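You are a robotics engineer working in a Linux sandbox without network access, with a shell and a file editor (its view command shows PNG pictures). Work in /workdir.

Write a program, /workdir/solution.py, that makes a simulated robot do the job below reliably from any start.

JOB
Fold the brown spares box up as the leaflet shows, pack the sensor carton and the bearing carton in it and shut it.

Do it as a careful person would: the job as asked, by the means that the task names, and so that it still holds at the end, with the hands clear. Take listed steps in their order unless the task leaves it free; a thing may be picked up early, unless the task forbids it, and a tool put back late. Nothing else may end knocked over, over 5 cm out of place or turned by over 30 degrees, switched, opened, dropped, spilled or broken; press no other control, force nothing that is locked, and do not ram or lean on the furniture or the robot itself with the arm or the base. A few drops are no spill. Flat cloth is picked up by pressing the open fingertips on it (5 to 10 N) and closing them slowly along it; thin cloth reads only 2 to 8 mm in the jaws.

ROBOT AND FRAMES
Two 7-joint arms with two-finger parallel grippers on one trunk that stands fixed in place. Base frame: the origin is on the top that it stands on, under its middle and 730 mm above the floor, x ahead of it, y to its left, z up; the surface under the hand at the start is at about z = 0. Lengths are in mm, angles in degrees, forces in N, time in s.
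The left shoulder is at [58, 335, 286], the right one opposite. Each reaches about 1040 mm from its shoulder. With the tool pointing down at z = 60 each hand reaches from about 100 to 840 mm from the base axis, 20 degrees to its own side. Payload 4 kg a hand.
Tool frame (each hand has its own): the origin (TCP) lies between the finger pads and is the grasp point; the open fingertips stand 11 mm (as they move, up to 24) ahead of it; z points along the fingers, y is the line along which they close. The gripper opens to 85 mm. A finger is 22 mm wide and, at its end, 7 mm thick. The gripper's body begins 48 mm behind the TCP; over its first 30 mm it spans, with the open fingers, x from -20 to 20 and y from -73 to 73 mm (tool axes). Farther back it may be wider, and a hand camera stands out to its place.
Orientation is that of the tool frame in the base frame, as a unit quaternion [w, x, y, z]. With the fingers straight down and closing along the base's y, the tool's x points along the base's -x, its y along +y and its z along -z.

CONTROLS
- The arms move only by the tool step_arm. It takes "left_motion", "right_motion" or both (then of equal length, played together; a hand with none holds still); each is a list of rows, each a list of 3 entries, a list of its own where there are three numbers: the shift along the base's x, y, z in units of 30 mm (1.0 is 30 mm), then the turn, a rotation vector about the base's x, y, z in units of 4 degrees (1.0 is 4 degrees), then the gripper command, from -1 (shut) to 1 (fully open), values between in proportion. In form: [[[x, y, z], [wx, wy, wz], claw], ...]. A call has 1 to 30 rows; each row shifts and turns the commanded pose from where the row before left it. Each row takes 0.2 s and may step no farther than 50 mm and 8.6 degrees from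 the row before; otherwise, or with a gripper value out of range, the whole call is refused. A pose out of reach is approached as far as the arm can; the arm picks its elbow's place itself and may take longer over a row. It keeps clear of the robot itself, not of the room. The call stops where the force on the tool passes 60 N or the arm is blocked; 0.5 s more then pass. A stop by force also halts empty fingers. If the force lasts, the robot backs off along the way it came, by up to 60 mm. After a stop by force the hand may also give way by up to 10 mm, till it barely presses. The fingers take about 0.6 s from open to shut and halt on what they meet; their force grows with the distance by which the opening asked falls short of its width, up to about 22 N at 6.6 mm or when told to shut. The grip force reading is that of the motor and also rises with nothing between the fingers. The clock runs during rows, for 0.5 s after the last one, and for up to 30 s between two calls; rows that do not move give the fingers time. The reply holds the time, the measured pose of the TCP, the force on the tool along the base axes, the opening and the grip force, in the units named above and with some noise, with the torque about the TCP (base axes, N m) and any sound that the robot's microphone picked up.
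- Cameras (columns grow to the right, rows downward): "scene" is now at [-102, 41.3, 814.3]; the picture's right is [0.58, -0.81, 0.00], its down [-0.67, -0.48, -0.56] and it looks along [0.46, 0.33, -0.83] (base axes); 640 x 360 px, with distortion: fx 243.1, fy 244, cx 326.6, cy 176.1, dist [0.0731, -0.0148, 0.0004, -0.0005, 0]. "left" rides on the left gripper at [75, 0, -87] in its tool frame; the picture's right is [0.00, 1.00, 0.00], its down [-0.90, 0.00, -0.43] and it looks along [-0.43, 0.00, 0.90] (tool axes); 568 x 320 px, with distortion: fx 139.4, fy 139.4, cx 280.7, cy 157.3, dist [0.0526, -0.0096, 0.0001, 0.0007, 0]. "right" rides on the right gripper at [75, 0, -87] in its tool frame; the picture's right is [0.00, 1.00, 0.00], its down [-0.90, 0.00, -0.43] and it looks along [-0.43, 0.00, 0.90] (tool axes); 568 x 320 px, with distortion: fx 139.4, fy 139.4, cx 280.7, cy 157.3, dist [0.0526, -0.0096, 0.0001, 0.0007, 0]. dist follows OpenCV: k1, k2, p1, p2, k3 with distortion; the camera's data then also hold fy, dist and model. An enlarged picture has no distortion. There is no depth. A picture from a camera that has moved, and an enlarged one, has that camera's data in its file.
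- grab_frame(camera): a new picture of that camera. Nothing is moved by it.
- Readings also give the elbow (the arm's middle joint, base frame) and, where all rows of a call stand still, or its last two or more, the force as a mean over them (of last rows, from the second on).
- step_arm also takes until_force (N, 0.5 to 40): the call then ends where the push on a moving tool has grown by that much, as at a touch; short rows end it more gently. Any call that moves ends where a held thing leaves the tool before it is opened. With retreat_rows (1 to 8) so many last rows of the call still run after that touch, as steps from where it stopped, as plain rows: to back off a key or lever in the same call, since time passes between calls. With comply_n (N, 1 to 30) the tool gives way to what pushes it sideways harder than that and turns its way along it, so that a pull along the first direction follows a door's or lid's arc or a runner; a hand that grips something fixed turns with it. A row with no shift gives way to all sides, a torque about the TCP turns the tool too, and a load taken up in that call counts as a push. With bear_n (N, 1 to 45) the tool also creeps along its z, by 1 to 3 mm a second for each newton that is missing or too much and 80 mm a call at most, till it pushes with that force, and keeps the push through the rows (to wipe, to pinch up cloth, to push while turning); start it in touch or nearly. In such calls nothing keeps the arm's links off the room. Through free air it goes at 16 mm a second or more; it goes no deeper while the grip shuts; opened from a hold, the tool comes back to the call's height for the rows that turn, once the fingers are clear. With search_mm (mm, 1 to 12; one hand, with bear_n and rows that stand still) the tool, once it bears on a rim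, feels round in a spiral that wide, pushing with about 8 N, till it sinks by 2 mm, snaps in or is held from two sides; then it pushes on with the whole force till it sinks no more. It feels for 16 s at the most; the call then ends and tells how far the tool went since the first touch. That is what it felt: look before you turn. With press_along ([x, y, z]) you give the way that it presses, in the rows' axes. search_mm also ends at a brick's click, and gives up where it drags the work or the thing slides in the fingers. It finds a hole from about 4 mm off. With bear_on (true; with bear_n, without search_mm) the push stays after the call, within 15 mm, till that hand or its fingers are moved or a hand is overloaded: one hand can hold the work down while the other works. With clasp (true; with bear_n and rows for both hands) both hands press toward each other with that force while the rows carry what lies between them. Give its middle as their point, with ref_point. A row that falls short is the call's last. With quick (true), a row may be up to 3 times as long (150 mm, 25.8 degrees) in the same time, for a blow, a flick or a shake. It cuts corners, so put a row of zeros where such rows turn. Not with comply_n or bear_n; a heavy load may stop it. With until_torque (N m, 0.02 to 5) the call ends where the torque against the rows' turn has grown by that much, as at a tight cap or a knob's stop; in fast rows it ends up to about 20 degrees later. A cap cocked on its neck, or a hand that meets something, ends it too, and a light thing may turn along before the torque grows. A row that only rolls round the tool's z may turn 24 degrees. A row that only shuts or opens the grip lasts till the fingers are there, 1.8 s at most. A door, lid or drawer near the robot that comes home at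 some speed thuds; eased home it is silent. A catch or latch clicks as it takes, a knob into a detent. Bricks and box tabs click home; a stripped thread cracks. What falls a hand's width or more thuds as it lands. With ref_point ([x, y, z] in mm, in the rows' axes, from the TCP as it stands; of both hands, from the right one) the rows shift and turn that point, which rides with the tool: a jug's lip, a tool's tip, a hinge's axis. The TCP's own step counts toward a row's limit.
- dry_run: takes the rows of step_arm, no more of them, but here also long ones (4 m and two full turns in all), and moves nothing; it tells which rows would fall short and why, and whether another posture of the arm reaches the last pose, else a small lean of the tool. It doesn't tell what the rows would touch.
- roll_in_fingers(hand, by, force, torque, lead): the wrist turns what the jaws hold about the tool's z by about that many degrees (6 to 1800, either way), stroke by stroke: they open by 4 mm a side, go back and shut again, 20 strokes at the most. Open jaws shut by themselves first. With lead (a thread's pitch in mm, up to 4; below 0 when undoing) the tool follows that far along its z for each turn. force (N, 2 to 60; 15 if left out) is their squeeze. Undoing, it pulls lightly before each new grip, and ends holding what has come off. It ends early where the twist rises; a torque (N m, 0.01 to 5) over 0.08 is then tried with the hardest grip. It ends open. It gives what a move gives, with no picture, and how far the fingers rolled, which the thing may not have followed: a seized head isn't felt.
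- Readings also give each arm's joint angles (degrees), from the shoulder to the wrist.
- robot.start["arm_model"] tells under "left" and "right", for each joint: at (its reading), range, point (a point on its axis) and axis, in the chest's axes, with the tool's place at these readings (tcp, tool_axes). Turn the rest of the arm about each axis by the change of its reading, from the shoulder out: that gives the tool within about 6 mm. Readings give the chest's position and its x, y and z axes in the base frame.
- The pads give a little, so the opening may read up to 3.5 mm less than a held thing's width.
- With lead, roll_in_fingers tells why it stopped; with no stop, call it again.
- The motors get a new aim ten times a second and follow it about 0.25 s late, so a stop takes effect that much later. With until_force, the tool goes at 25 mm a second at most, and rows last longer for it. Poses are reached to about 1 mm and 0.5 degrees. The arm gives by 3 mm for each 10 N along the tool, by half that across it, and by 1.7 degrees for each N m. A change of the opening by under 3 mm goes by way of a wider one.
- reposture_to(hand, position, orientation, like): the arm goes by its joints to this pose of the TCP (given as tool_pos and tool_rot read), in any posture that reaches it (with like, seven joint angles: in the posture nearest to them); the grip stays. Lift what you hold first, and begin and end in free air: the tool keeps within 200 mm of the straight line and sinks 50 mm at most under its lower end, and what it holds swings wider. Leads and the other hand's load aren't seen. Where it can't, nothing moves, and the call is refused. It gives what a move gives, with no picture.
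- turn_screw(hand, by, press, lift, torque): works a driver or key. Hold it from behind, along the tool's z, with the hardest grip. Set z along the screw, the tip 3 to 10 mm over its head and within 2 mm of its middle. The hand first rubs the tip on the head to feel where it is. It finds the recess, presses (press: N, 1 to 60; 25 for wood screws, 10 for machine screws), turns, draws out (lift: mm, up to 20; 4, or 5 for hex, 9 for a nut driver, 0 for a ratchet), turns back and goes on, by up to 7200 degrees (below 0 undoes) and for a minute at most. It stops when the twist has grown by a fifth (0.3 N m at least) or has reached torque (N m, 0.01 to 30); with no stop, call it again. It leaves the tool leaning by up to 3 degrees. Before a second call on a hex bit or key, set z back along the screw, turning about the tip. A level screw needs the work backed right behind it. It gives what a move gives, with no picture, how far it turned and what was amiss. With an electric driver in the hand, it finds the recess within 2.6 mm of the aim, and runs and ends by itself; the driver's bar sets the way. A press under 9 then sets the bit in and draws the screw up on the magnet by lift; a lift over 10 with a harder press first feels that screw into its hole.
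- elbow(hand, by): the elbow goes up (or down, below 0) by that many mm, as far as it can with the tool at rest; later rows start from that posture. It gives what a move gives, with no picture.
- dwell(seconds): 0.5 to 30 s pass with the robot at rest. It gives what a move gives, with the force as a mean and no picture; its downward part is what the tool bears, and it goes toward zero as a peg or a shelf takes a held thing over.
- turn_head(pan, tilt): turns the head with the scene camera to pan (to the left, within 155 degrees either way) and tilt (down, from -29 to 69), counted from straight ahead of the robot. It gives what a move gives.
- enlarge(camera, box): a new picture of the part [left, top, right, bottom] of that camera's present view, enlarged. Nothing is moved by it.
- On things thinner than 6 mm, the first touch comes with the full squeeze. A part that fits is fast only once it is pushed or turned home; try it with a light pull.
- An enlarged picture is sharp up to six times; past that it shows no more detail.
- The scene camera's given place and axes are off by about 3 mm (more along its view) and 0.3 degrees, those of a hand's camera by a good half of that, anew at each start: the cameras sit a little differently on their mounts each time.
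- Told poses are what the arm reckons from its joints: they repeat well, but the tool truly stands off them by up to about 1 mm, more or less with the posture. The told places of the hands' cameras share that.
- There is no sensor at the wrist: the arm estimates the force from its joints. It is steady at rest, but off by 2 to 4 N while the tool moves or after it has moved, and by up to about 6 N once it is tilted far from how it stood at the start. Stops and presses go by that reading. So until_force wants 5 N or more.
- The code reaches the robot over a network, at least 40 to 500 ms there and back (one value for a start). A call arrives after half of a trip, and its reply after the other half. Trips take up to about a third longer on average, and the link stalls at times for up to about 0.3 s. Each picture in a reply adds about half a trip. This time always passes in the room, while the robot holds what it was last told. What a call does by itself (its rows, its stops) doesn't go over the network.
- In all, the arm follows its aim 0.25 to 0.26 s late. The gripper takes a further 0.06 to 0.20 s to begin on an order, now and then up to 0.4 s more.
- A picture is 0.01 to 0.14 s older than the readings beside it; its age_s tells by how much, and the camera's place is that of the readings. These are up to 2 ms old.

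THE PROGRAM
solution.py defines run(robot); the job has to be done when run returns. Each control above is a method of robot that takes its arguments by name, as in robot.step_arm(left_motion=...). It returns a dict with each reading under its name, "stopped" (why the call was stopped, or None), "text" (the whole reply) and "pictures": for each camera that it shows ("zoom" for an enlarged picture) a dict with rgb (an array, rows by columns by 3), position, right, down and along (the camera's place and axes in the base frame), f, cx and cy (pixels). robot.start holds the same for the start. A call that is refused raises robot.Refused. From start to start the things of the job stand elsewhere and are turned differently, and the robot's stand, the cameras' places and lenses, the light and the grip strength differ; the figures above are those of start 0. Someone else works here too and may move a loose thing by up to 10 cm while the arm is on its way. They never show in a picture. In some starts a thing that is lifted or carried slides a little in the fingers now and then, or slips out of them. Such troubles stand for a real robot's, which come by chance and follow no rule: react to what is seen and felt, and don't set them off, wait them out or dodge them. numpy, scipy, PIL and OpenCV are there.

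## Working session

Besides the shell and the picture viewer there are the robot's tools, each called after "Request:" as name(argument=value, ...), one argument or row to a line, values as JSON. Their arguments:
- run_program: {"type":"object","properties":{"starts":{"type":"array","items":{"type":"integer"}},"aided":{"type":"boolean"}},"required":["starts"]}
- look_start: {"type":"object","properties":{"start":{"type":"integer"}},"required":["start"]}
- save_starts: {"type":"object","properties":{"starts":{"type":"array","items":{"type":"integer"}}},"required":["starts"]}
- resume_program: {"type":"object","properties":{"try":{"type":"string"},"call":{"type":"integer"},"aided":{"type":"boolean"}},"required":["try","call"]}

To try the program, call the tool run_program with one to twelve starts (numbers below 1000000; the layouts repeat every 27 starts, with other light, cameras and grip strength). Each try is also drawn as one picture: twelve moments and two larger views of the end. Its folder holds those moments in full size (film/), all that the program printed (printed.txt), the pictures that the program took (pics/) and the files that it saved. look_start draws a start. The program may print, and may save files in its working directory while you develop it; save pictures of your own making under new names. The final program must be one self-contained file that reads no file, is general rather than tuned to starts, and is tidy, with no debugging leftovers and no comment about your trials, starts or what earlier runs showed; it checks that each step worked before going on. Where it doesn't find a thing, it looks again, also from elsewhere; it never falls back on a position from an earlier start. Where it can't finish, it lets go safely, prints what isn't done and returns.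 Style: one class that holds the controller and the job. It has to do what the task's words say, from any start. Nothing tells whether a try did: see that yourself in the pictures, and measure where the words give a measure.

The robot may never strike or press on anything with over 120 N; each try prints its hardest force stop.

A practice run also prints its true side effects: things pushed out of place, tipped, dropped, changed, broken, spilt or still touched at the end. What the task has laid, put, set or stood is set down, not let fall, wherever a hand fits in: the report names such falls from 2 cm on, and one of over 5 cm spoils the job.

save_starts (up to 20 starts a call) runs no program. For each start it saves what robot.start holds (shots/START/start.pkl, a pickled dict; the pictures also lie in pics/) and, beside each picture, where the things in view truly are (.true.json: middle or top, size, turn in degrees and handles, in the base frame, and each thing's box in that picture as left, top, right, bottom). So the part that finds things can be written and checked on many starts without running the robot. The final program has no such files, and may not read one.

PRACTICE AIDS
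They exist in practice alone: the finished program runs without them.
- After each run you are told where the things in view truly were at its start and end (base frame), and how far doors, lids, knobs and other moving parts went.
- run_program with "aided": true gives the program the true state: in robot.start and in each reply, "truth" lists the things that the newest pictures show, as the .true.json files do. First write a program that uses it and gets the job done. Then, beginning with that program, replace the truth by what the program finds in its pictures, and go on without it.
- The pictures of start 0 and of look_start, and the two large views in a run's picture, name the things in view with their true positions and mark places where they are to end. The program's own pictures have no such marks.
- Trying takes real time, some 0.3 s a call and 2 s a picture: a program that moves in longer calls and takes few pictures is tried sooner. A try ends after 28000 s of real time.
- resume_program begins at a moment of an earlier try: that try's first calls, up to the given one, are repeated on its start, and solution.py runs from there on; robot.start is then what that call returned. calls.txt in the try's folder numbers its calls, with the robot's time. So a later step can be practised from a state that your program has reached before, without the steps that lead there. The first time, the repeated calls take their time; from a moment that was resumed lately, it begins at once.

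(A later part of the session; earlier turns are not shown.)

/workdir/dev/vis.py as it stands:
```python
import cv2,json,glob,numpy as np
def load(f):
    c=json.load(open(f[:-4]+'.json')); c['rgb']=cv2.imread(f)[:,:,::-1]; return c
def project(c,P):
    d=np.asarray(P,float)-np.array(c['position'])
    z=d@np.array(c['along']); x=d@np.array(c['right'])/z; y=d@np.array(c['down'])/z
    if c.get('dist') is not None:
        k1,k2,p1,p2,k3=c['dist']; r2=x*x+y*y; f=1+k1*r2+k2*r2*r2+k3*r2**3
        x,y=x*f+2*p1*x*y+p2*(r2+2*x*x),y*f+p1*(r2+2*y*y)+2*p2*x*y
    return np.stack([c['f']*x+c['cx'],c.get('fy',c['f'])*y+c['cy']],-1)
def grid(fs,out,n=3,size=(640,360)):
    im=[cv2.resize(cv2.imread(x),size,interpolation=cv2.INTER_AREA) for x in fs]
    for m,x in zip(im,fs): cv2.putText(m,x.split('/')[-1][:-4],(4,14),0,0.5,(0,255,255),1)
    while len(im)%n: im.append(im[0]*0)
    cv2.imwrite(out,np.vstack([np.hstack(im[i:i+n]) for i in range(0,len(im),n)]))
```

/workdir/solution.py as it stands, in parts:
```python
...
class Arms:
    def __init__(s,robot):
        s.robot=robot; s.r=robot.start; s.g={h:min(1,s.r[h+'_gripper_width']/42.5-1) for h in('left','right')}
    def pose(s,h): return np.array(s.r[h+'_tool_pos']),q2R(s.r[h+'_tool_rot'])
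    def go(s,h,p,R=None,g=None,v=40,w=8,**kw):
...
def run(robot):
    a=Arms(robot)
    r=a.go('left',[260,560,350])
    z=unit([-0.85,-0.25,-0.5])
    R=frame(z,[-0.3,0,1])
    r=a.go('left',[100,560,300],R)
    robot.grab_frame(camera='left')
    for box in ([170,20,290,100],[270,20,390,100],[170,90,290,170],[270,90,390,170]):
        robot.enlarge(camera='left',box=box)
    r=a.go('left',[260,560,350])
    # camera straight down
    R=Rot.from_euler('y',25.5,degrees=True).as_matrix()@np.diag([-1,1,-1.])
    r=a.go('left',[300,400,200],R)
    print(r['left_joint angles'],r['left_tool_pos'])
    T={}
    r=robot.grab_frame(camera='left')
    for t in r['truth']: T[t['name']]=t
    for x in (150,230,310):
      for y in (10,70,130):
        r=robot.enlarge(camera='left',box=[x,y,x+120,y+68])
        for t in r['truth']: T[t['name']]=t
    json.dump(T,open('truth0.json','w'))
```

View /workdir/pics/leaf.png

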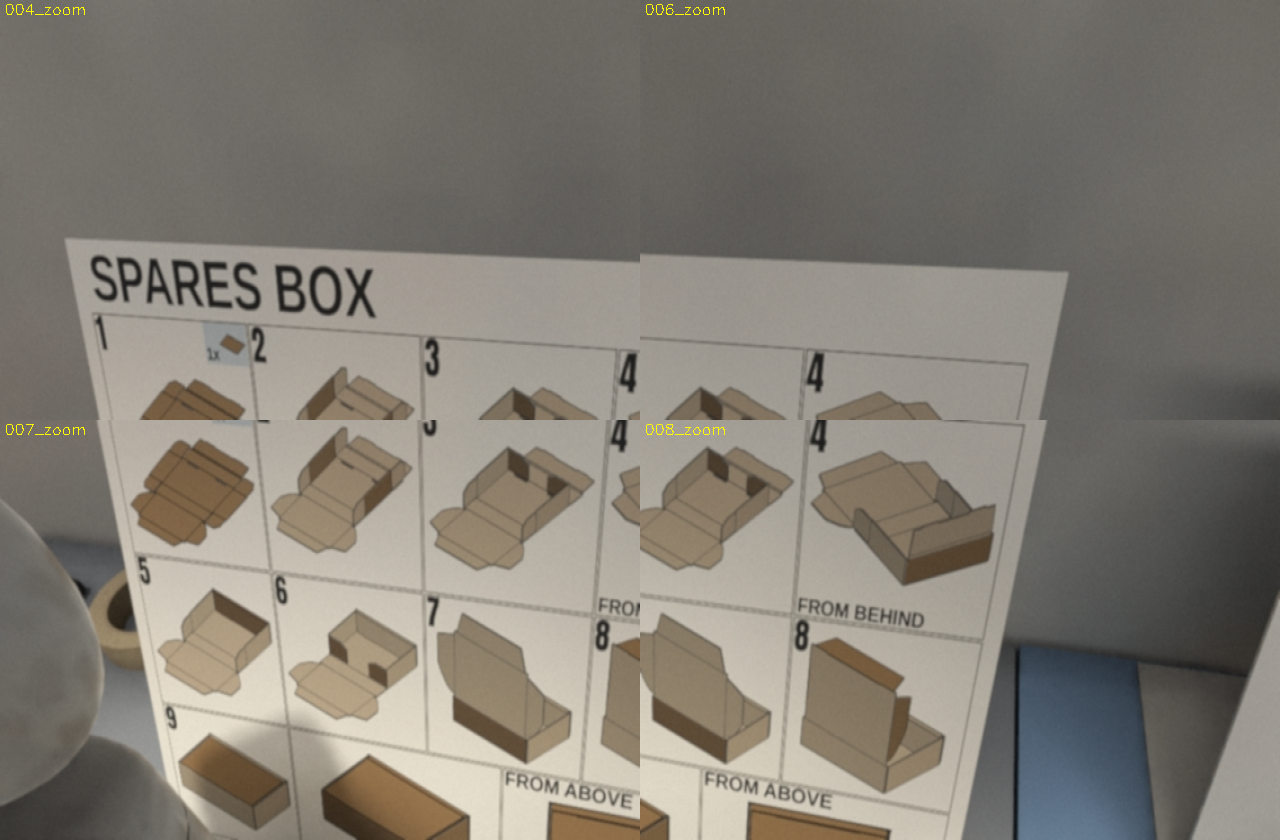

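View /workdir/pics/ortho.png

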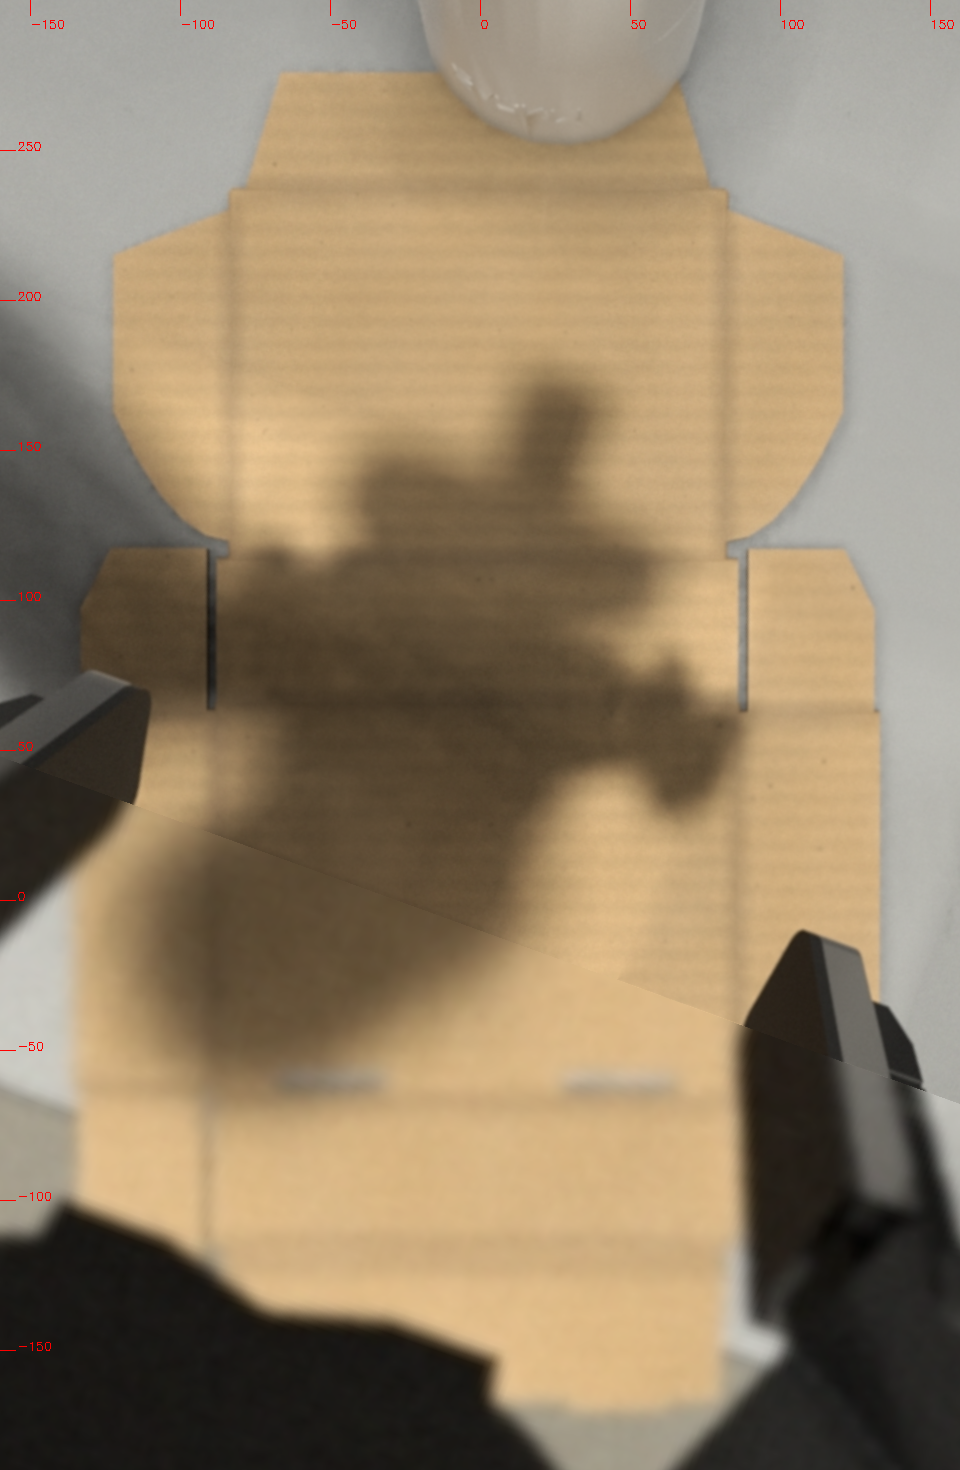

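```bash
cd /workdir
cat > dev/base.py <<'EOF'
import numpy as np, json, cv2
from scipy.spatial.transform import Rotation as Rot
np.set_printoptions(precision=1,suppress=True,linewidth=200)
def q2R(q): return Rot.from_quat([q[1],q[2],q[3],q[0]]).as_matrix()
def R2q(R):
    q=Rot.from_matrix(R).as_quat(); return [float(q[3]),float(q[0]),float(q[1]),float(q[2])]
def unit(v): v=np.array(v,float); return v/np.linalg.norm(v)
def frame(z,x):
    z=unit(z); x=np.array(x,float); x=unit(x-z*(x@z)); return np.column_stack([x,np.cross(z,x),z])
def rot(ax,deg): return Rot.from_rotvec(unit(ax)*np.radians(deg)).as_matrix()
sin=lambda a:np.sin(np.radians(a)); cos=lambda a:np.cos(np.radians(a))
SHORT={'right side':'RS','left side':'LS','right front ear':'RFE','left front ear':'LFE','right back ear':'RBE','left back ear':'LBE','front wall':'FW','wall top':'WT','inner wall':'IW','back wall':'BW','lid':'LID','right lid wing':'RW','left lid wing':'LW','lid flap':'FL'}
class Arms:
    def __init__(s,robot):
        s.robot=robot; s.r=robot.start; s.g={h:max(-1,min(1,s.r[h+'_gripper_width']/42.5-1)) for h in('left','right')}
        s.cmd={h:s.pose(h) for h in ('left','right')}; s.T={}; s.take(s.r)
    def take(s,r):
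        if 'left_tool_pos' in r: s.r=r
        s.now={t['name']:t for t in r.get('truth',[])}; s.T.update(s.now); return r
    def pose(s,h): return np.array(s.r[h+'_tool_pos']),q2R(s.r[h+'_tool_rot'])
    def box(s):
        b=s.T['brown spares box']; s.B=rot([0,0,1],b['yaw']); s.o=np.array(b['centre'][:2]+[0.]); return s.o,s.B
    def W(s,p): return s.o+s.B@np.array(p,float)
    def L(s,p): return s.B.T@(np.array(p)-s.o)
    def rows(s,h,path,v,w):
        p0,R0=s.cmd[h]; out=[]
        for p,R,g in path:
            R=R0 if R is None else R; p=p0 if p is None else np.array(p,float)
            if g is not None: s.g[h]=g
            d=p-p0; rv=Rot.from_matrix(R@R0.T).as_rotvec(degrees=True)
            n=int(max(1,np.ceil(np.linalg.norm(d)/v),np.ceil(np.linalg.norm(rv)/w)))
            out+=[[list(d/n/30),list(rv/n/4),float(s.g[h])]]*n; p0,R0=p,R
        s.cmd[h]=(p0,R0); return out
    def run(s,v=40,w=8,left=None,right=None,**kw):
        rs={h:s.rows(h,p,v,w) for h,p in(('left',left),('right',right)) if p}
        n=max(map(len,rs.values()))
        for h in rs: rs[h]+=[[[0,0,0],[0,0,0],float(s.g[h])]]*(n-len(rs[h]))
        for i in range(0,n,30):
            s.take(s.robot.step_arm(**{h+'_motion':rs[h][i:i+30] for h in rs},**kw))
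            if s.r['stopped']:
                print('stopped',s.r['stopped'])
                for h in rs: s.cmd[h]=s.pose(h)
                break
        extra=[l for l in s.r['text'].split('\n') if not l.startswith(('left_','right_','chest','head pan','time_s','left joints','right joints'))]
        if extra: print('   >>',extra)
        return s.r
    def go(s,h,p=None,R=None,g=None,**kw): return s.run(**{h:[(p,R,g)]},**kw)
    def ang(s):
        return ' '.join(f"{SHORT.get(n[17:],n[17:])}={t['now']:.0f}" for n,t in s.now.items() if 'now' in t and abs(t['now'])>0.5)
    def rep(s,tag,hs=('left','right')):
        o=f"{tag} t={s.r['time_s']}"
        for h in hs: o+=f" | {h[0]} {s.L(s.pose(h)[0])} e{s.B.T@(s.pose(h)[0]-s.cmd[h][0])} F{s.B.T@np.array(s.r[h+'_force'])}"
        b=s.now.get('brown spares box')
        print(o,'|',s.ang(),(b['centre'],b['yaw'],b['tilt']) if b else '')
    def snap(s,c='scene'): return s.take(s.robot.grab_frame(camera=c))
    def zoom(s,c,p,half=160):
        pic=s.robot.start.get(c) or s.snap(c)['pictures'][c]
        if c!='scene': pic=s.snap(c)['pictures'][c]
        d=np.array(p)-pic['position']; z=d@pic['along']; u=pic['cx']+pic['f']*(d@pic['right'])/z; v=pic['cy']+pic['f']*(d@pic['down'])/z
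        k=half*pic['f']/z; H,Wd=pic['rgb'].shape[:2]
        return s.take(s.robot.enlarge(camera=c,box=[int(max(0,u-k*1.4)),int(max(0,v-k*0.8)),int(min(Wd,u+k*1.4)),int(min(H,v+k*0.8))]))
EOF
cat dev/base.py > solution.py; cat >> solution.py <<'EOF'
def run(robot):
    a=Arms(robot); a.box(); B=a.B; W=a.W
    # right holds base
    zr=B@np.array([sin(25),0,-cos(25)])
    Rr=frame(zr,B@[-1,0,0])
    Rl=frame([0,0,-1],B@[1,0,0])
    print(robot.dry_run(left_motion=[[list((W([140,0,100])-a.cmd['left'][0])/30),list(Rot.from_matrix(Rl@a.cmd['left'][1].T).as_rotvec(degrees=True)/4),-1]])['text'])
    a.run(right=[(W([-10,0,80])-24*zr,Rr,-1)],left=[(W([150,0,120]),Rl,-1)])
    a.rep('above'); print(a.r['left_joint angles'],a.r['right_joint angles'])
    a.go('right',W([-10,0,15])-24*zr); a.rep('r near')
    a.go('right',W([-10,0,0])-24*zr,v=2,until_force=8); a.rep('r touch')
    a.go('right',a.cmd['right'][0]+[0,0,-3]); a.rep('r press')
    a.go('left',W([150,0,34])); a.rep('l near')
    a.go('left',W([150,0,20]),v=2,until_force=6); a.rep('l touch')
    z0=a.pose('left')[0][2]
    a.go('left',W([150,0,z0+1.5])); a.rep('l up')
    a.go('left',W([140,0,z0+1.5]),v=1,until_force=6); a.rep('l edge')
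    a.zoom('scene',W([50,0,20]))
    u0=a.L(a.pose('left')[0])[0]
    for th in (5,10,20,30,45,60):
        a.go('left',W([u0-1-48*(1-cos(th)),0,z0+1.5+48*sin(th)]),v=3); a.rep(f'th{th}')
    a.zoom('scene',W([50,0,20]))
    a.go('left',a.cmd['left'][0]+B@[40,0,0],v=10); a.rep('back')
    a.take(robot.dwell(seconds=3)); a.rep('dwell')
    a.zoom('scene',W([50,0,20]))
EOF
```

```text
(no output)
```

Request:
run_program(
  starts=[11],
  aided=true,
)

```text
start 11: the program ran to its end; ended at 28 s after 23 calls; force stops 0; side effects: spares is still touched; picture: runs/006_start11/film.png
truly, at the start (base frame, mm): brown spares box middle [320.0, 314.0, 2.0], turned 85.0 degrees; sensor carton middle [229.0, 518.0, 10.0], turned 53.0 degrees; brown spares box inside top [319.0, 315.0, 3.0], turned 85.0 degrees; bearing carton middle [396.0, 543.0, 10.0], turned 164.0 degrees; brown spares box left front ear middle [402.0, 197.0, 2.0], turned to -0.0 degrees (shut 90.0, open 0.0); brown spares box left side middle [310.0, 205.0, 2.0], turned to 0.0 degrees (shut 90.0, open 0.0); brown spares box right side middle [330.0, 424.0, 2.0], turned to 0.0 degrees (shut 90.0, open 0.0); brown spares box left back ear middle [221.0, 213.0, 2.0], turned to 0.0 degrees (shut 90.0, open 0.0); brown spares box right front ear middle [422.0, 416.0, 2.0], turned to -0.0 degrees (shut 90.0, open 0.0); brown spares box right back ear middle [241.0, 432.0, 2.0], turned to 0.0 degrees (shut 90.0, open 0.0); brown spares box front wall middle [410.0, 306.0, 2.0], turned to -0.0 degrees (shut 90.0, open 0.0); brown spares box wall top middle [437.0, 304.0, 2.0], turned to -0.0 degrees (shut 90.0, open 0.0); brown spares box inner wall middle [463.0, 301.0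, 2.0], turned to -0.0 degrees (shut 90.0, open 0.0); orange t-shirt middle [265.0, -202.0, 13.0], its own corners (two of the hem, then the upper outer ends) [[434.0, -37.0, 16.0], [442.0, -377.0, 8.0], [223.0, -330.0, 1.0], [125.0, -14.0, 5.0]], the middle of its top edge [162.0, -294.0, 2.0], 55% lying open; brown spares box left lid wing middle [134.0, 232.0, 2.0], turned to 0.0 degrees (shut 90.0, open 0.0); brown spares box back wall middle [230.0, 323.0, 2.0], turned to -0.0 degrees (shut 90.0, open 0.0)
truly, at the end (base frame, mm): brown spares box middle [320.0, 309.0, 2.0], turned 84.0 degrees; sensor carton middle [229.0, 518.0, 10.0], turned 53.0 degrees; brown spares box inside top [318.0, 309.0, 3.0], turned 84.0 degrees; bearing carton middle [396.0, 543.0, 10.0], turned 164.0 degrees; brown spares box right side middle [330.0, 418.0, 2.0], turned to 0.5 degrees (shut 90.0, open 0.0); brown spares box back wall middle [230.0, 317.0, 2.0], turned to -0.0 degrees (shut 90.0, open 0.0); brown spares box front wall middle [409.0, 300.0, 2.0], turned to 0.0 degrees (shut 90.0, open 0.0); brown spares box left side middle [309.0, 199.0, 2.0], turned to 0.0 degrees (shut 90.0, open 0.0); brown spares box right back ear middle [241.0, 427.0, 2.0], turned to 0.0 degrees (shut 90.0, open 0.0); brown spares box wall top middle [436.0, 297.0, 2.0], turned to -0.0 degrees (shut 90.0, open 0.0); brown spares box right front ear middle [422.0, 409.0, 2.0], turned to 0.0 degrees (shut 90.0, open 0.0); brown spares box left back ear middle [220.0, 208.0, 2.0], turned to 0.0 degrees (shut 90.0, open 0.0); brown spares box left front ear middle [401.0, 190.0, 2.0], turned to 0.0 degrees (shut 90.0, open 0.0); brown spares box inner wall middle [463.0, 295.0, 2.0], turned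 to -0.0 degrees (shut 90.0, open 0.0); brown spares box lid middle [145.0, 326.0, 2.0], turned to 0.0 degrees (shut 90.0, open 0.0); brown spares box right lid wing middle [152.0, 425.0, 2.0], turned to 0.0 degrees (shut 90.0, open 0.0)
truly, parts that move: brown spares box left front ear turns from 90 (shut) to 0 (open) degrees: -0 at the start, -0 to -0 on the way, 0 at the end; brown spares box left side turns from 90 (shut) to 0 (open) degrees: 0 at the start, 0 to 0 on the way, 0 at the end; brown spares box right side turns from 90 (shut) to 0 (open) degrees: 0 at the start, 0 to 0.5 on the way, 0.5 at the end; brown spares box left back ear turns from 90 (shut) to 0 (open) degrees: 0 at the start, 0 to 0 on the way, 0 at the end; brown spares box right front ear turns from 90 (shut) to 0 (open) degrees: -0 at the start, -0 to -0 on the way, 0 at the end; brown spares box right back ear turns from 90 (shut) to 0 (open) degrees: 0 at the start, 0 to 0 on the way, 0 at the end; brown spares box front wall turns from 90 (shut) to 0 (open) degrees: -0 at the start, -0 to -0 on the way, 0 at the end; brown spares box wall top turns from 90 (shut) to 0 (open) degrees: -0 at the start, -0 to -0 on the way, -0 at the end
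r press t=7.5 | l [149.5   1.3 120.8] e[-0.5  1.3  0.8] F[-0.1 -0.5  0.4] | r [-19.2   0.6  28.9] e[ 0.2 -0.1  2.9] F[-0.2  1.3  3.5] |  ([321.0, 315.0, 2.0], 85.0, 0)
l near t=8.8 | l [149.5   0.7  34.5] e[-0.5  0.7  0.5] F[ 1.1 -1.1  0.1] | r [-19.2   0.6  28.9] e[ 0.2 -0.1  2.9] F[-0.5  1.2  3.5] |  ([321.0, 315.0, 2.0], 85.0, 0)
stopped stopped in row 7 (left hand): the force on the tool changed by as much as was asked; the commanded pose now lies on the row's line, as far along as the tool got
   >> ["stopped in row 7 (left hand): the force on the tool changed by as much as was asked; the commanded pose now lies on the row's line, as far along as the tool got"]
l touch t=10.8 | l [149.5   0.9  23.8] e[0. 0. 0.] F[ 0.5 -1.7  1.6] | r [-19.5   0.4  29. ] e[-0.1 -0.3  3. ] F[-0.8 -0.5 -0.1] |  ([321.0, 315.0, 2.0], 85.0, 0)
l up t=11.7 | l [150.    0.4  24.9] e[ 0.   0.4 -0.4] F[ 0.3 -1.1  1. ] | r [-19.3   0.6  29. ] e[ 0.1 -0.1  3. ] F[-0.9 -0.8  0.1] |  ([321.0, 315.0, 2.0], 85.0, 0)
l edge t=14.3 | l [139.9   0.7  25.2] e[-0.1  0.7 -0.1] F[ 0.4 -0.4  0.7] | r [-19.3   0.6  29. ] e[ 0.1 -0.1  3. ] F[-0.5  0.2 -0.3] |  ([320.0, 310.0, 2.0], 85.0, 0)
th5 t=15.6 | l [138.6   0.3  29.1] e[-0.1  0.3 -0.4] F[-0.6 -0.9  0.2] | r [-19.2   0.6  29. ] e[ 0.2 -0.1  3. ] F[-0.1  0.7 -1.1] |  ([320.0, 309.0, 2.0], 84.0, 0)
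th10 t=16.6 | l [137.9   0.3  33. ] e[-0.2  0.3 -0.6] F[-1.2 -0.5  0.7] | r [-19.2   0.6  29. ] e[ 0.2 -0.1  3. ] F[ 0.3  0.6 -0.8] |  ([320.0, 309.0, 2.0], 84.0, 0)
th20 t=17.9 | l [136.2   0.7  41.7] e[ 0.2  0.7 -0. ] F[-0.3  0.3 -0.3] | r [-19.2   0.6  29. ] e[ 0.2 -0.1  3. ] F[ 0.4  0.7 -1.1] |  ([320.0, 309.0, 2.0], 84.0, 0)
th30 t=19.1 | l [131.4   0.3  49.4] e[-1.1  0.3  0.1] F[ 0.2  0.9 -0.6] | r [-19.2   0.6  29. ] e[ 0.2 -0.1  3. ] F[ 0.2  0.6 -0.9] |  ([320.0, 309.0, 2.0], 84.0, 0)
th45 t=20.7 | l [124.8   0.1  59. ] e[-0.   0.1 -0.2] F[-0.2  1.1  1. ] | r [-19.2   0.6  29. ] e[ 0.2 -0.1  3. ] F[ 0.3  0.2 -1.1] |  ([320.0, 309.0, 2.0], 84.0, 0)
th60 t=22.3 | l [114.5   0.9  66.3] e[-0.4  0.9 -0.6] F[ 0.1  1.5 -0.4] | r [-19.2   0.6  29. ] e[ 0.2 -0.1  3. ] F[ 0.3  0.3 -0.9] |  ([320.0, 309.0, 2.0], 84.0, 0)
back t=24.3 | l [154.6   0.9  66.7] e[-0.3  0.9 -0.2] F[-0.7 -0.1  0.4] | r [-19.2   0.6  29. ] e[ 0.2 -0.1  3. ] F[ 0.1  0.4 -0.8] |  ([320.0, 309.0, 2.0], 84.0, 0)
dwell t=27.9 | l [154.4   0.9  66.7] e[-0.5  0.9 -0.2] F[-0.2  0.2  0.1] | r [-19.2   0.6  29. ] e[ 0.2 -0.1  3. ] F[ 0.1  0.4 -1. ] |  ([320.0, 309.0, 2.0], 84.0, 0)
```

```bash
cd /workdir; head -9 runs/006_start11/printed.txt | cut -c1-420
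```

```text
every row is in reach
above t=3.1 | l [149.5   1.3 120.4] e[-0.5  1.3  0.4] F[-0.2 -0.1  0.7] | r [-19.8   0.3 102.2] e[0.3 0.3 0.4] F[ 0.2  0.  -0.1] |  ([320.0, 314.0, 2.0], 85.0, 0)
[-17.4, 17.0, 11.2, 128.5, -6.0, 35.0, -51.7] [42.6, 53.4, -40.1, 80.8, 41.4, 34.4, 171.5]
r near t=4.3 | l [149.6   1.2 120.8] e[-0.4  1.2  0.8] F[-0.3 -0.5  0. ] | r [-20.4   1.1  37.5] e[-0.2  1.1  0.7] F[ 0.6 -0.7 -0.8] |  ([320.0, 314.0, 2.0], 85.0, 0)
stopped stopped in row 8 (right hand): the force on the tool changed by as much as was asked; the commanded pose now lies on the row's line, as far along as the tool got
   >> ["stopped in row 8 (right hand): the force on the tool changed by as much as was asked; the commanded pose now lies on the row's line, as far along as the tool got"]
r touch t=6.7 | l [149.5   1.3 120.7] e[-0.5  1.3  0.7] F[-0.2 -0.3  0.1] | r [-19.4   0.7  29. ] e[0. 0. 0.] F[0.  0.7 0.9] |  ([321.0, 315.0, 2.0], 85.0, 0)
r press t=7.5 | l [149.5   1.3 120.8] e[-0.5  1.3  0.8] F[-0.1 -0.5  0.4] | r [-19.2   0.6  28.9] e[ 0.2 -0.1  2.9] F[-0.2  1.3  3.5] |  ([321.0, 315.0, 2.0], 85.0, 0)
l near t=8.8 | l [149.5   0.7  34.5] e[-0.5  0.7  0.5] F[ 1.1 -1.1  0.1] | r [-19.2   0.6  28.9] e[ 0.2 -0.1  2.9] F[-0.5  1.2  3.5] |  ([321.0, 315.0, 2.0], 85.0, 0)
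```

View /workdir/runs/006_start11/film.png

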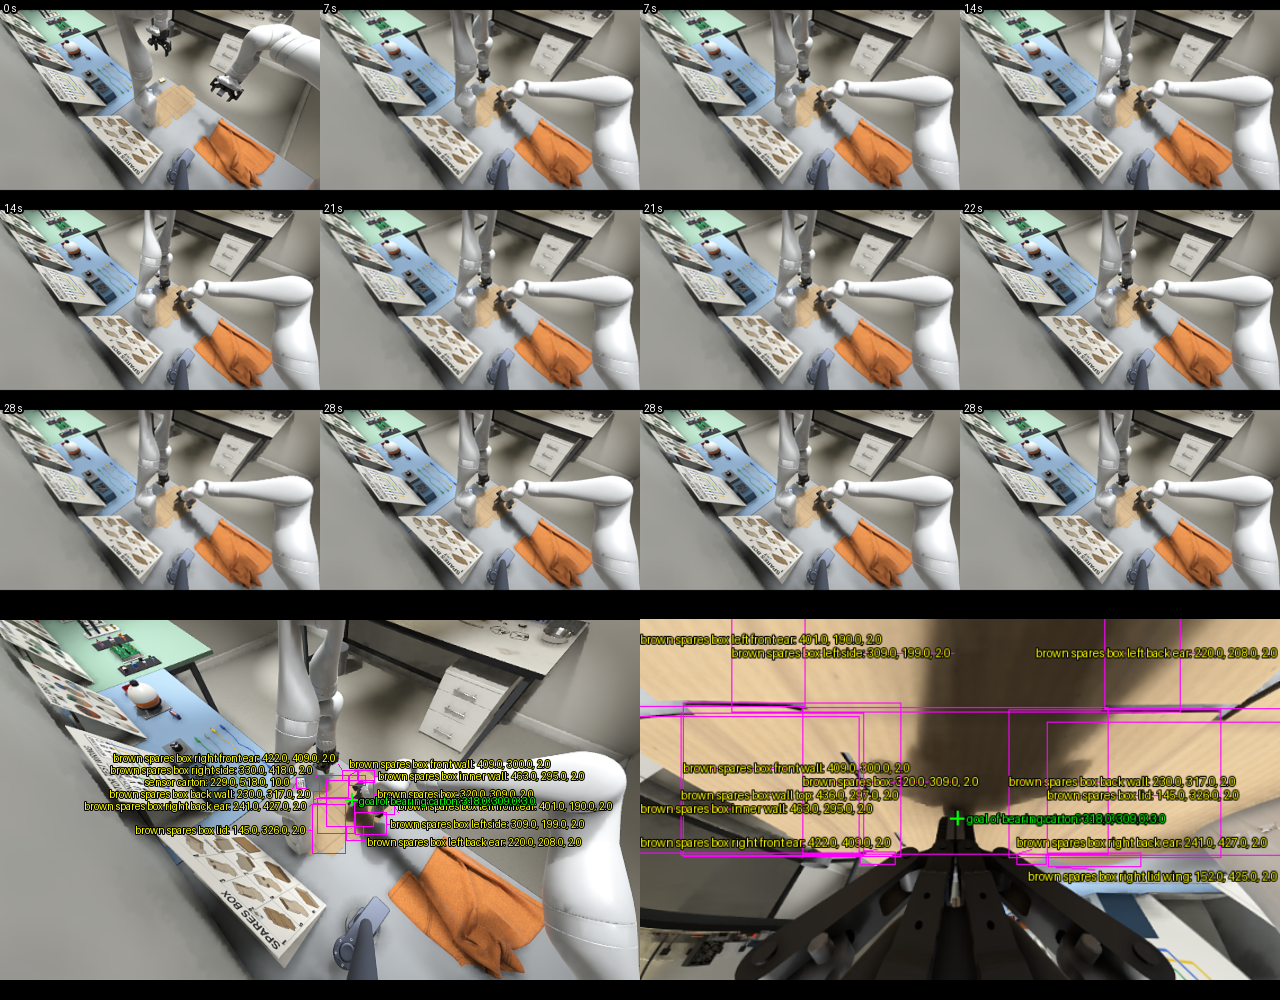

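```bash
cd /workdir; python3 - <<'EOF'
s=open('dev/base.py').read()
s=s.replace("print('stopped',s.r['stopped'])","print('   stop:',s.r['stopped'][:70])")
s=s.replace("'left joints','right joints'))]","'left joints','right joints','stopped in'))]")
s=s.replace("if extra: print('   >>',extra)","if extra: print('   >>',[e[:200] for e in extra])")
s+='''    def bear(s,h,n):
        s.take(s.robot.step_arm(**{h+'_motion':[[[0,0,0],[0,0,0],float(s.g[h])]]*3},bear_n=n,bear_on=True)); s.cmd[h]=s.pose(h)
        if s.r['stopped']: print('   bear:',s.r['stopped'][:100])
'''
open('dev/base.py','w').write(s)
EOF
cat dev/base.py > solution.py; cat >> solution.py <<'EOF'
def run(robot):
    a=Arms(robot); a.box(); B=a.B; W=a.W
    Rc=rot([1,0,0],25.5)@frame([0,1,0],[0,0,1])
    a.run(left=[([330,330,200],frame([0,0,-1],[0,1,0]),-1)],right=[([330,20,180],Rc,1)])
    a.zoom('right',[330,330,260],130)
    a.go('left',R=frame([0,0,-1],[-1,0.1,0]))
    a.go('left',R=frame([0,0,-1],[-1,0.0,0]))
    a.zoom('right',[330,330,260],130)
    a.go('left',R=frame([0,0,-1],[0,1,0]),g=1)
    a.zoom('right',[330,330,260],130)
    a.snap()
    zr=B@np.array([sin(25),0,-cos(25)])
    Rr=frame(zr,B@[-1,0,0])
    Rl=frame([0,0,-1],B@[1,0,0])
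    a.run(right=[(W([-10,0,80])-24*zr,Rr,-1)],left=[(W([150,0,120]),Rl,-1)])
    a.go('right',W([-10,0,10])-24*zr)
    a.bear('right',20); a.rep('r press')
    z0=24
    a.go('left',W([150,0,z0+10]))
    a.go('left',W([150,0,z0+0.5])); a.rep('l up')
    a.go('left',W([140,0,z0+0.5]),v=1,until_force=6); a.rep('l edge')
    u0=a.L(a.pose('left')[0])[0]
    for th in (5,10,20,30,45):
        a.go('left',W([u0-1-48*(1-cos(th)),0,z0+0.5+48*sin(th)]),v=3); a.rep(f'th{th}',['left'])
    a.go('left',a.cmd['left'][0]+B@[40,0,0],v=10); a.rep('back')
    a.take(robot.dwell(seconds=3)); a.rep('dwell')
    for th in (70,90,110,130,150):
        a.go('left',W([155,0,z0+20]))
        a.go('left',W([155,0,z0+3]))
        a.go('left',W([86.3+11+48*cos(60),0,z0+3]),v=5)
        path=[(W([86.3+12+48*cos(min(th,90)),0,z0+20]),None,None)]
        if th>90: path+=[(W([86.3+12+30*cos(t),0,z0+2+30*sin(t)]),None,None) for t in range(90,th+1,10)]
        a.run(left=path,v=5); a.rep(f'push{th}',['left'])
        a.go('left',a.cmd['left'][0]+[0,0,25],v=10) if th>100 else None
        a.go('left',W([155,0,a.cmd['left'][0][2]]),v=10); a.rep('back',['left'])
        a.take(robot.dwell(seconds=5)); a.rep('dwell',['left'])
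    a.zoom('scene',W([50,0,20]))
EOF
```

```text
(no output)
```

Request:
run_program(
  starts=[11],
  aided=true,
)

```text
start 11: the program ran to its end; ended at 112 s after 62 calls; force stops 0; side effects: spares is still touched; picture: runs/007_start11/film.png
truly, at the start (base frame, mm): brown spares box middle [320.0, 314.0, 2.0], turned 85.0 degrees; sensor carton middle [229.0, 518.0, 10.0], turned 53.0 degrees; brown spares box inside top [319.0, 315.0, 3.0], turned 85.0 degrees; bearing carton middle [396.0, 543.0, 10.0], turned 164.0 degrees; brown spares box left front ear middle [402.0, 197.0, 2.0], turned to -0.0 degrees (shut 90.0, open 0.0); brown spares box left side middle [310.0, 205.0, 2.0], turned to 0.0 degrees (shut 90.0, open 0.0); brown spares box right side middle [330.0, 424.0, 2.0], turned to 0.0 degrees (shut 90.0, open 0.0); brown spares box left back ear middle [221.0, 213.0, 2.0], turned to 0.0 degrees (shut 90.0, open 0.0); brown spares box right front ear middle [422.0, 416.0, 2.0], turned to -0.0 degrees (shut 90.0, open 0.0); brown spares box right back ear middle [241.0, 432.0, 2.0], turned to 0.0 degrees (shut 90.0, open 0.0); brown spares box front wall middle [410.0, 306.0, 2.0], turned to -0.0 degrees (shut 90.0, open 0.0); brown spares box wall top middle [437.0, 304.0, 2.0], turned to -0.0 degrees (shut 90.0, open 0.0); brown spares box inner wall middle [463.0, 301.0, 2.0], turned to -0.0 degrees (shut 90.0, open 0.0); orange t-shirt middle [265.0, -202.0, 13.0], its own corners (two of the hem, then the upper outer ends) [[434.0, -37.0, 16.0], [442.0, -377.0, 8.0], [223.0, -330.0, 1.0], [125.0, -14.0, 5.0]], the middle of its top edge [162.0, -294.0, 2.0], 55% lying open; brown spares box left lid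 wing middle [134.0, 232.0, 2.0], turned to 0.0 degrees (shut 90.0, open 0.0); brown spares box back wall middle [230.0, 323.0, 2.0], turned to -0.0 degrees (shut 90.0, open 0.0)
truly, at the end (base frame, mm): brown spares box middle [320.0, 297.0, 2.0], turned 83.0 degrees; sensor carton middle [229.0, 518.0, 10.0], turned 53.0 degrees; brown spares box inside top [319.0, 298.0, 3.0], turned 83.0 degrees; bearing carton middle [396.0, 543.0, 10.0], turned 164.0 degrees; brown spares box right side middle [334.0, 407.0, 2.0], turned to 0.4 degrees (shut 90.0, open 0.0); brown spares box back wall middle [231.0, 308.0, 2.0], turned to 0.1 degrees (shut 90.0, open 0.0); brown spares box front wall middle [410.0, 287.0, 2.0], turned to 0.2 degrees (shut 90.0, open 0.0); brown spares box left side middle [307.0, 188.0, 2.0], turned to 0.5 degrees (shut 90.0, open 0.0); brown spares box wall top middle [437.0, 283.0, 2.0], turned to 0.0 degrees (shut 90.0, open 0.0); brown spares box right back ear middle [245.0, 417.0, 2.0], turned to 0.6 degrees (shut 90.0, open 0.0); brown spares box right front ear middle [425.0, 396.0, 2.0], turned to -0.0 degrees (shut 90.0, open 0.0); brown spares box inner wall middle [463.0, 280.0, 2.0], turned to 0.0 degrees (shut 90.0, open 0.0); brown spares box left back ear middle [218.0, 199.0, 2.0], turned to 0.5 degrees (shut 90.0, open 0.0); brown spares box left front ear middle [399.0, 177.0, 2.0], turned to 0.2 degrees (shut 90.0, open 0.0); brown spares box lid middle [146.0, 319.0, 2.0], turned to -0.1 degrees (shut 90.0, open 0.0); brown spares box right lid wing middle [155.0, 418.0, 2.0], turned to 0.0 degrees (shut 90.0, open 0.0)
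truly, parts that move: brown spares box left front ear turns from 90 (shut) to 0 (open) degrees: -0 at the start, -0 to 0.2 on the way, 0.2 at the end; brown spares box left side turns from 90 (shut) to 0 (open) degrees: 0 at the start, 0 to 0.6 on the way, 0.5 at the end; brown spares box right side turns from 90 (shut) to 0 (open) degrees: 0 at the start, 0 to 4.4 on the way, 0.4 at the end; brown spares box left back ear turns from 90 (shut) to 0 (open) degrees: 0 at the start, 0 to 0.5 on the way, 0.5 at the end; brown spares box right front ear turns from 90 (shut) to 0 (open) degrees: -0 at the start, -0 to -0 on the way, -0 at the end; brown spares box right back ear turns from 90 (shut) to 0 (open) degrees: 0 at the start, 0 to 0.6 on the way, 0.6 at the end; brown spares box front wall turns from 90 (shut) to 0 (open) degrees: -0 at the start, -0 to 0.2 on the way, 0.2 at the end; brown spares box wall top turns from 90 (shut) to 0 (open) degrees: -0 at the start, -0 to -0 on the way, 0 at the end
3 | l [174.5   0.1  58.9] e[-0.6  0.1  0.5] F[-0.5 -1.2  0.7] | r [-12.2   0.2  28.7] e[ 2.2 -0.3  0. ] F[-6.4  1.2 17.9] | RS=1 ([322.0, 321.0, 2.0], 85.0, 0)
   >> ['stops so far: 1']
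   >> ['stops so far: 1']
   >> ['stops so far: 1']
   >> ['stops so far: 1']
push70 t=41.4 | l [115.5  -0.3  43.5] e[ 0.8 -0.3 -0.5] F[-0.7  1.4  0. ] |  ([322.0, 321.0, 2.0], 85.0, 0)
   >> ['stops so far: 1']
back t=43.0 | l [155.9  -0.5  44.1] e[ 0.9 -0.5  0.1] F[-0.3  0.9  0.3] |  ([322.0, 321.0, 2.0], 85.0, 0)
dwell t=48.6 | l [155.6  -0.3  44.1] e[ 0.6 -0.3  0.1] F[0.6 0.8 0.2] |  ([322.0, 321.0, 2.0], 85.0, 0)
   >> ['stops so far: 1']
   >> ['stops so far: 1']
   >> ['stops so far: 1']
   >> ['stops so far: 1']
push90 t=54.1 | l [98.3 -1.2 43.5] e[-0.  -1.2 -0.5] F[-0.8  1.9 -0.8] |  ([322.0, 322.0, 2.0], 85.0, 0)
   >> ['stops so far: 1']
back t=55.9 | l [155.3  -0.9  43.6] e[ 0.3 -0.9 -0.4] F[-0.1  0.8  1.4] |  ([322.0, 322.0, 2.0], 85.0, 0)
dwell t=61.5 | l [154.9  -0.9  43.6] e[-0.1 -0.9 -0.4] F[-0.3  1.9  1.1] |  ([322.0, 322.0, 2.0], 85.0, 0)
   >> ['stops so far: 1']
   >> ['stops so far: 1']
   >> ['stops so far: 1']
   >> ['stops so far: 1']
push110 t=68.4 | l [88.6 -1.4 53.8] e[ 0.5 -1.4 -0.4] F[1.2 1.2 0.8] |  ([323.0, 316.0, 2.0], 84.0, 0)
   >> ['stops so far: 1']
   >> ['stops so far: 1']
back t=71.8 | l [155.   -0.8  77.7] e[-0.  -0.8 -1.5] F[-1.  -0.9  1.3] |  ([323.0, 317.0, 2.0], 84.0, 0)
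dwell t=77.4 | l [154.9  -0.9  78.1] e[-0.1 -0.9 -1.1] F[-1.1 -0.5  1.2] |  ([323.0, 317.0, 2.0], 84.0, 0)
   >> ['stops so far: 1']
   >> ['stops so far: 1']
   >> ['stops so far: 1']
   >> ['stops so far: 1']
push130 t=85.0 | l [78.8 -1.1 47.5] e[-0.2 -1.1 -1.5] F[ 0.4 -0.4  0.8] |  ([323.0, 317.0, 2.0], 84.0, 0)
   >> ['stops so far: 1']
   >> ['stops so far: 1']
back t=88.5 | l [155.7  -0.7  72.5] e[ 0.7 -0.7 -1.5] F[-0.3  0.2  1.5] |  ([323.0, 317.0, 2.0], 84.0, 0)
dwell t=94.1 | l [155.6  -1.2  73. ] e[ 0.6 -1.2 -1. ] F[0.1 0.  0.3] |  ([323.0, 317.0, 2.0], 84.0, 0)
   >> ['stops so far: 1']
   >> ['stops so far: 1']
   >> ['stops so far: 1']
   >> ['stops so far: 1']
push150 t=102.7 | l [72.7 -1.4 39.6] e[ 0.4 -1.4 -1.4] F[ 1.4  0.2 -0.8] | RBE=1 LS=1 ([320.0, 297.0, 2.0], 83.0, 0)
   >> ['stops so far: 1']
   >> ['stops so far: 1']
back t=106.4 | l [156.6  -1.6  65.2] e[ 1.6 -1.6 -0.8] F[-0.7  0.4  0.8] | LS=1 RBE=1 ([320.0, 297.0, 2.0], 83.0, 0)
dwell t=112.0 | l [156.3  -1.7  65.3] e[ 1.3 -1.7 -0.7] F[0.1 0.2 0.5] | RBE=1 ([320.0, 297.0, 2.0], 83.0, 0)
```

```bash
cd /workdir; grep -v 'stops so far' runs/007_start11/printed.txt | head -16| cut -c1-250; python3 -c "
import sys; sys.path.insert(0,'dev')
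from vis import *
f=sorted(glob.glob('runs/007_start11/pics/*zoom.png'))
grid(f[:4],'pics/a.png',2,(700,420))"
```

```text
   stop: stopped in row 17 (right hand): the arm was blocked (upper arm on some
r press t=21.1 | l [150.1   0.4 120. ] e[0.1 0.4 0. ] F[-0.5 -0.   0.4] | r [-14.4   0.5  28.7] e[0. 0. 0.] F[-5.8  0.5 13.9] |  ([321.0, 319.0, 2.0], 85.0, 0)
l up t=23.2 | l [150.1  -0.   24.3] e[ 0.1 -0.  -0.2] F[ 2.4 -1.1  0.4] | r [-12.5   0.4  28.7] e[ 1.9 -0.1  0. ] F[-8.1  1.9 17.8] |  ([322.0, 320.0, 2.0], 85.0, 0)
   stop: stopped in row 6 (left hand): the force on the tool changed by as much
l edge t=24.9 | l [150.1   0.1  24.7] e[0. 0. 0.] F[ 2.  -0.5 -0.9] | r [-12.4   0.4  28.7] e[ 2.  -0.1  0. ] F[-7.9  1.9 17.8] | RS=1 ([322.0, 320.0, 2.0], 85.0, 0)
th5 t=25.9 | l [150.1  -0.   28.2] e[ 1.2 -0.  -0.5] F[ 4.1  0.1 -1.7] | RS=4 ([322.0, 320.0, 2.0], 85.0, 0)
th10 t=26.9 | l [147.8  -0.4  32.8] e[-0.5 -0.4 -0. ] F[ 0.1 -0.2 -0.3] | RS=1 ([322.0, 320.0, 2.0], 85.0, 0)
th20 t=28.2 | l [145.8   0.   40.5] e[-0.4  0.  -0.4] F[ 0.1 -1.2  0.4] | RS=1 ([322.0, 320.0, 2.0], 85.0, 0)
th30 t=29.4 | l [142.7  -0.6  48.5] e[ 0.1 -0.6  0. ] F[0.6 0.6 0.4] | RS=1 ([322.0, 321.0, 2.0], 85.0, 0)
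th45 t=31.0 | l [134.7  -0.8  58.9] e[-0.3 -0.8  0.5] F[0.5 1.3 0.3] | RS=1 ([322.0, 321.0, 2.0], 85.0, 0)
back t=32.6 | l [174.7   0.1  58.8] e[-0.4  0.1  0.4] F[-0.3 -0.7  0.9] | r [-12.    0.4  28.7] e[ 2.4 -0.2  0. ] F[-7.1  1.5 17.8] | RS=1 ([322.0, 321.0, 2.0], 85.0, 0)
dwell t=36.3 | l [174.5   0.1  58.9] e[-0.6  0.1  0.5] F[-0.5 -1.2  0.7] | r [-12.2   0.2  28.7] e[ 2.2 -0.3  0. ] F[-6.4  1.2 17.9] | RS=1 ([322.0, 321.0, 2.0], 85.0, 0)
push70 t=41.4 | l [115.5  -0.3  43.5] e[ 0.8 -0.3 -0.5] F[-0.7  1.4  0. ] |  ([322.0, 321.0, 2.0], 85.0, 0)
back t=43.0 | l [155.9  -0.5  44.1] e[ 0.9 -0.5  0.1] F[-0.3  0.9  0.3] |  ([322.0, 321.0, 2.0], 85.0, 0)
dwell t=48.6 | l [155.6  -0.3  44.1] e[ 0.6 -0.3  0.1] F[0.6 0.8 0.2] |  ([322.0, 321.0, 2.0], 85.0, 0)
push90 t=54.1 | l [98.3 -1.2 43.5] e[-0.  -1.2 -0.5] F[-0.8  1.9 -0.8] |  ([322.0, 322.0, 2.0], 85.0, 0)
```

View /workdir/pics/a.png

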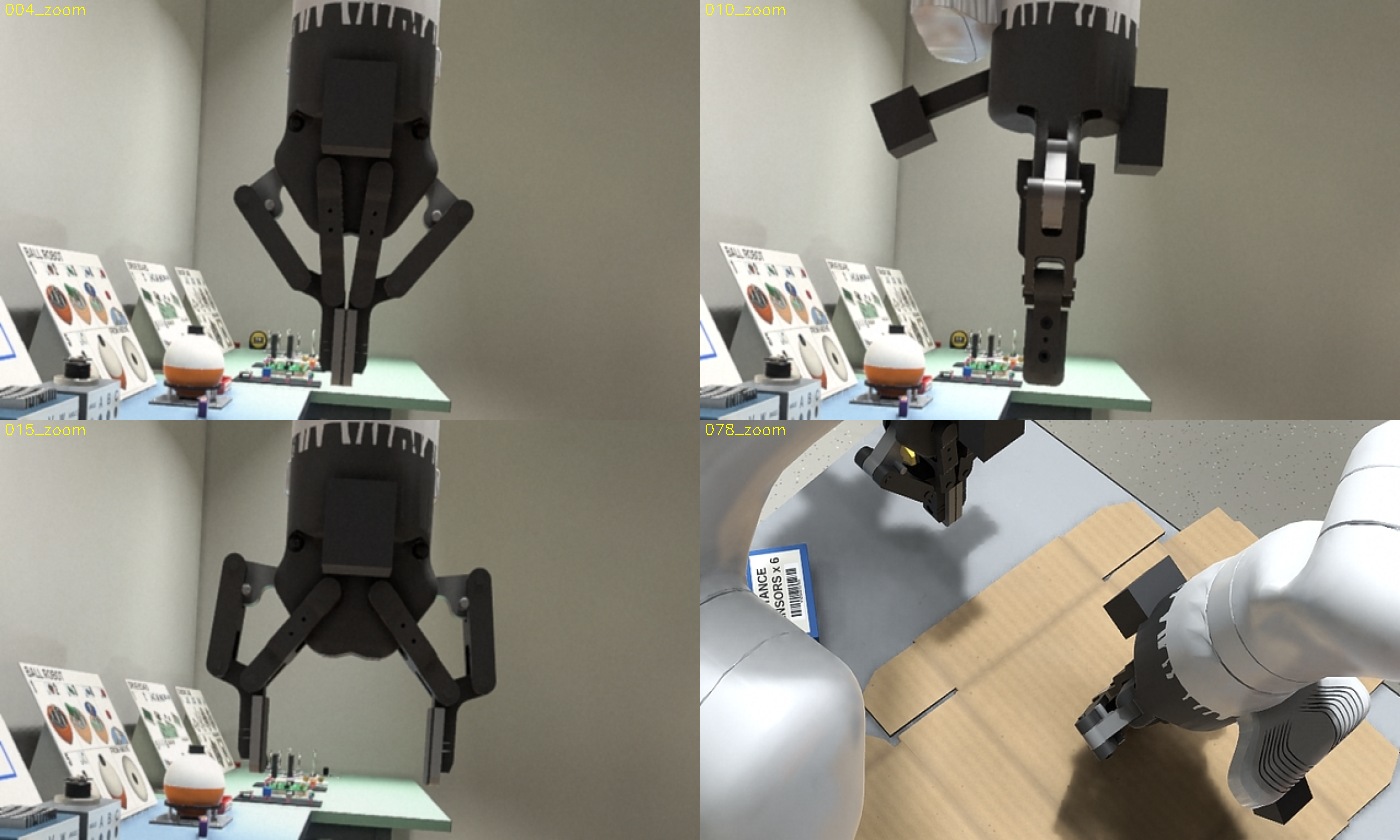

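```bash
cd /workdir; python3 - <<'EOF'
s=open('dev/base.py').read()
s=s.replace("'stopped in'))]","'stopped in','stops so'))]")
s=s.replace("bear_n=n,bear_on=True)","bear_n=n,bear_on=True,press_along=[0,0,-1])")
s=s.replace("s.r['stopped'][:70]","s.r['stopped'][:110]")
open('dev/base.py','w').write(s)
EOF
cat dev/base.py > solution.py; cat >> solution.py <<'EOF'
def run(robot):
    a=Arms(robot); a.box(); B=a.B; W=a.W
    zr=B@np.array([sin(20),0,-cos(20)])
    Rr=frame(zr,B@[-1,0,0])
    Rl=frame([0,0,-1],B@[1,0,0])
    a.run(right=[(W([-10,0,80])-24*zr,Rr,-1)],left=[(W([150,0,120]),Rl,-1)])
    a.go('right',W([-10,0,10])-24*zr)
    a.bear('right',30); a.box(); a.rep('r press')
    z0=24
    RS=lambda:a.T['brown spares box right side']['now']
    for I in (3,5,7):
        a.go('left',W([152,0,z0+10]))
        a.go('left',W([152,0,z0+0.0]))
        a.go('left',W([145-I,0,z0+0.0]),v=2); a.rep('l edge')
        for th in (3,6,10,20,30,45):
            a.go('left',W([145-I-48*(1-cos(th)),0,z0+48*sin(th)]),v=3); a.rep(f'th{th}',['left'])
            if th>=10 and RS()<3: break
        a.go('left',a.cmd['left'][0]+B@[40,0,0],v=10); a.rep('back'); a.box()
        if RS()>4: break
    else: return
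    a.take(robot.dwell(seconds=3)); a.rep('dwell',[])
    for th in (70,90,110,130,150):
        a.go('left',W([155,0,z0+20]))
        a.go('left',W([155,0,z0+1]))
        a.go('left',W([86.3+11+48*cos(60),0,z0+1]),v=5); a.rep('low',['left'])
        path=[(W([86.3+12+48*cos(min(th,90)),0,z0+20]),None,None)]
        if th>90: path+=[(W([86.3+12+30*cos(t),0,z0+2+30*sin(t)]),None,None) for t in range(90,th+1,10)]
        a.run(left=path,v=5); a.rep(f'push{th}',['left'])
        a.go('left',a.cmd['left'][0]+[0,0,25],v=10) if th>100 else None
        a.go('left',W([155,0,a.cmd['left'][0][2]]),v=10); a.rep('back',[])
        a.take(robot.dwell(seconds=5)); a.rep('dwell',[])
    a.zoom('scene',W([50,0,20]))
EOF
```

```text
(no output)
```

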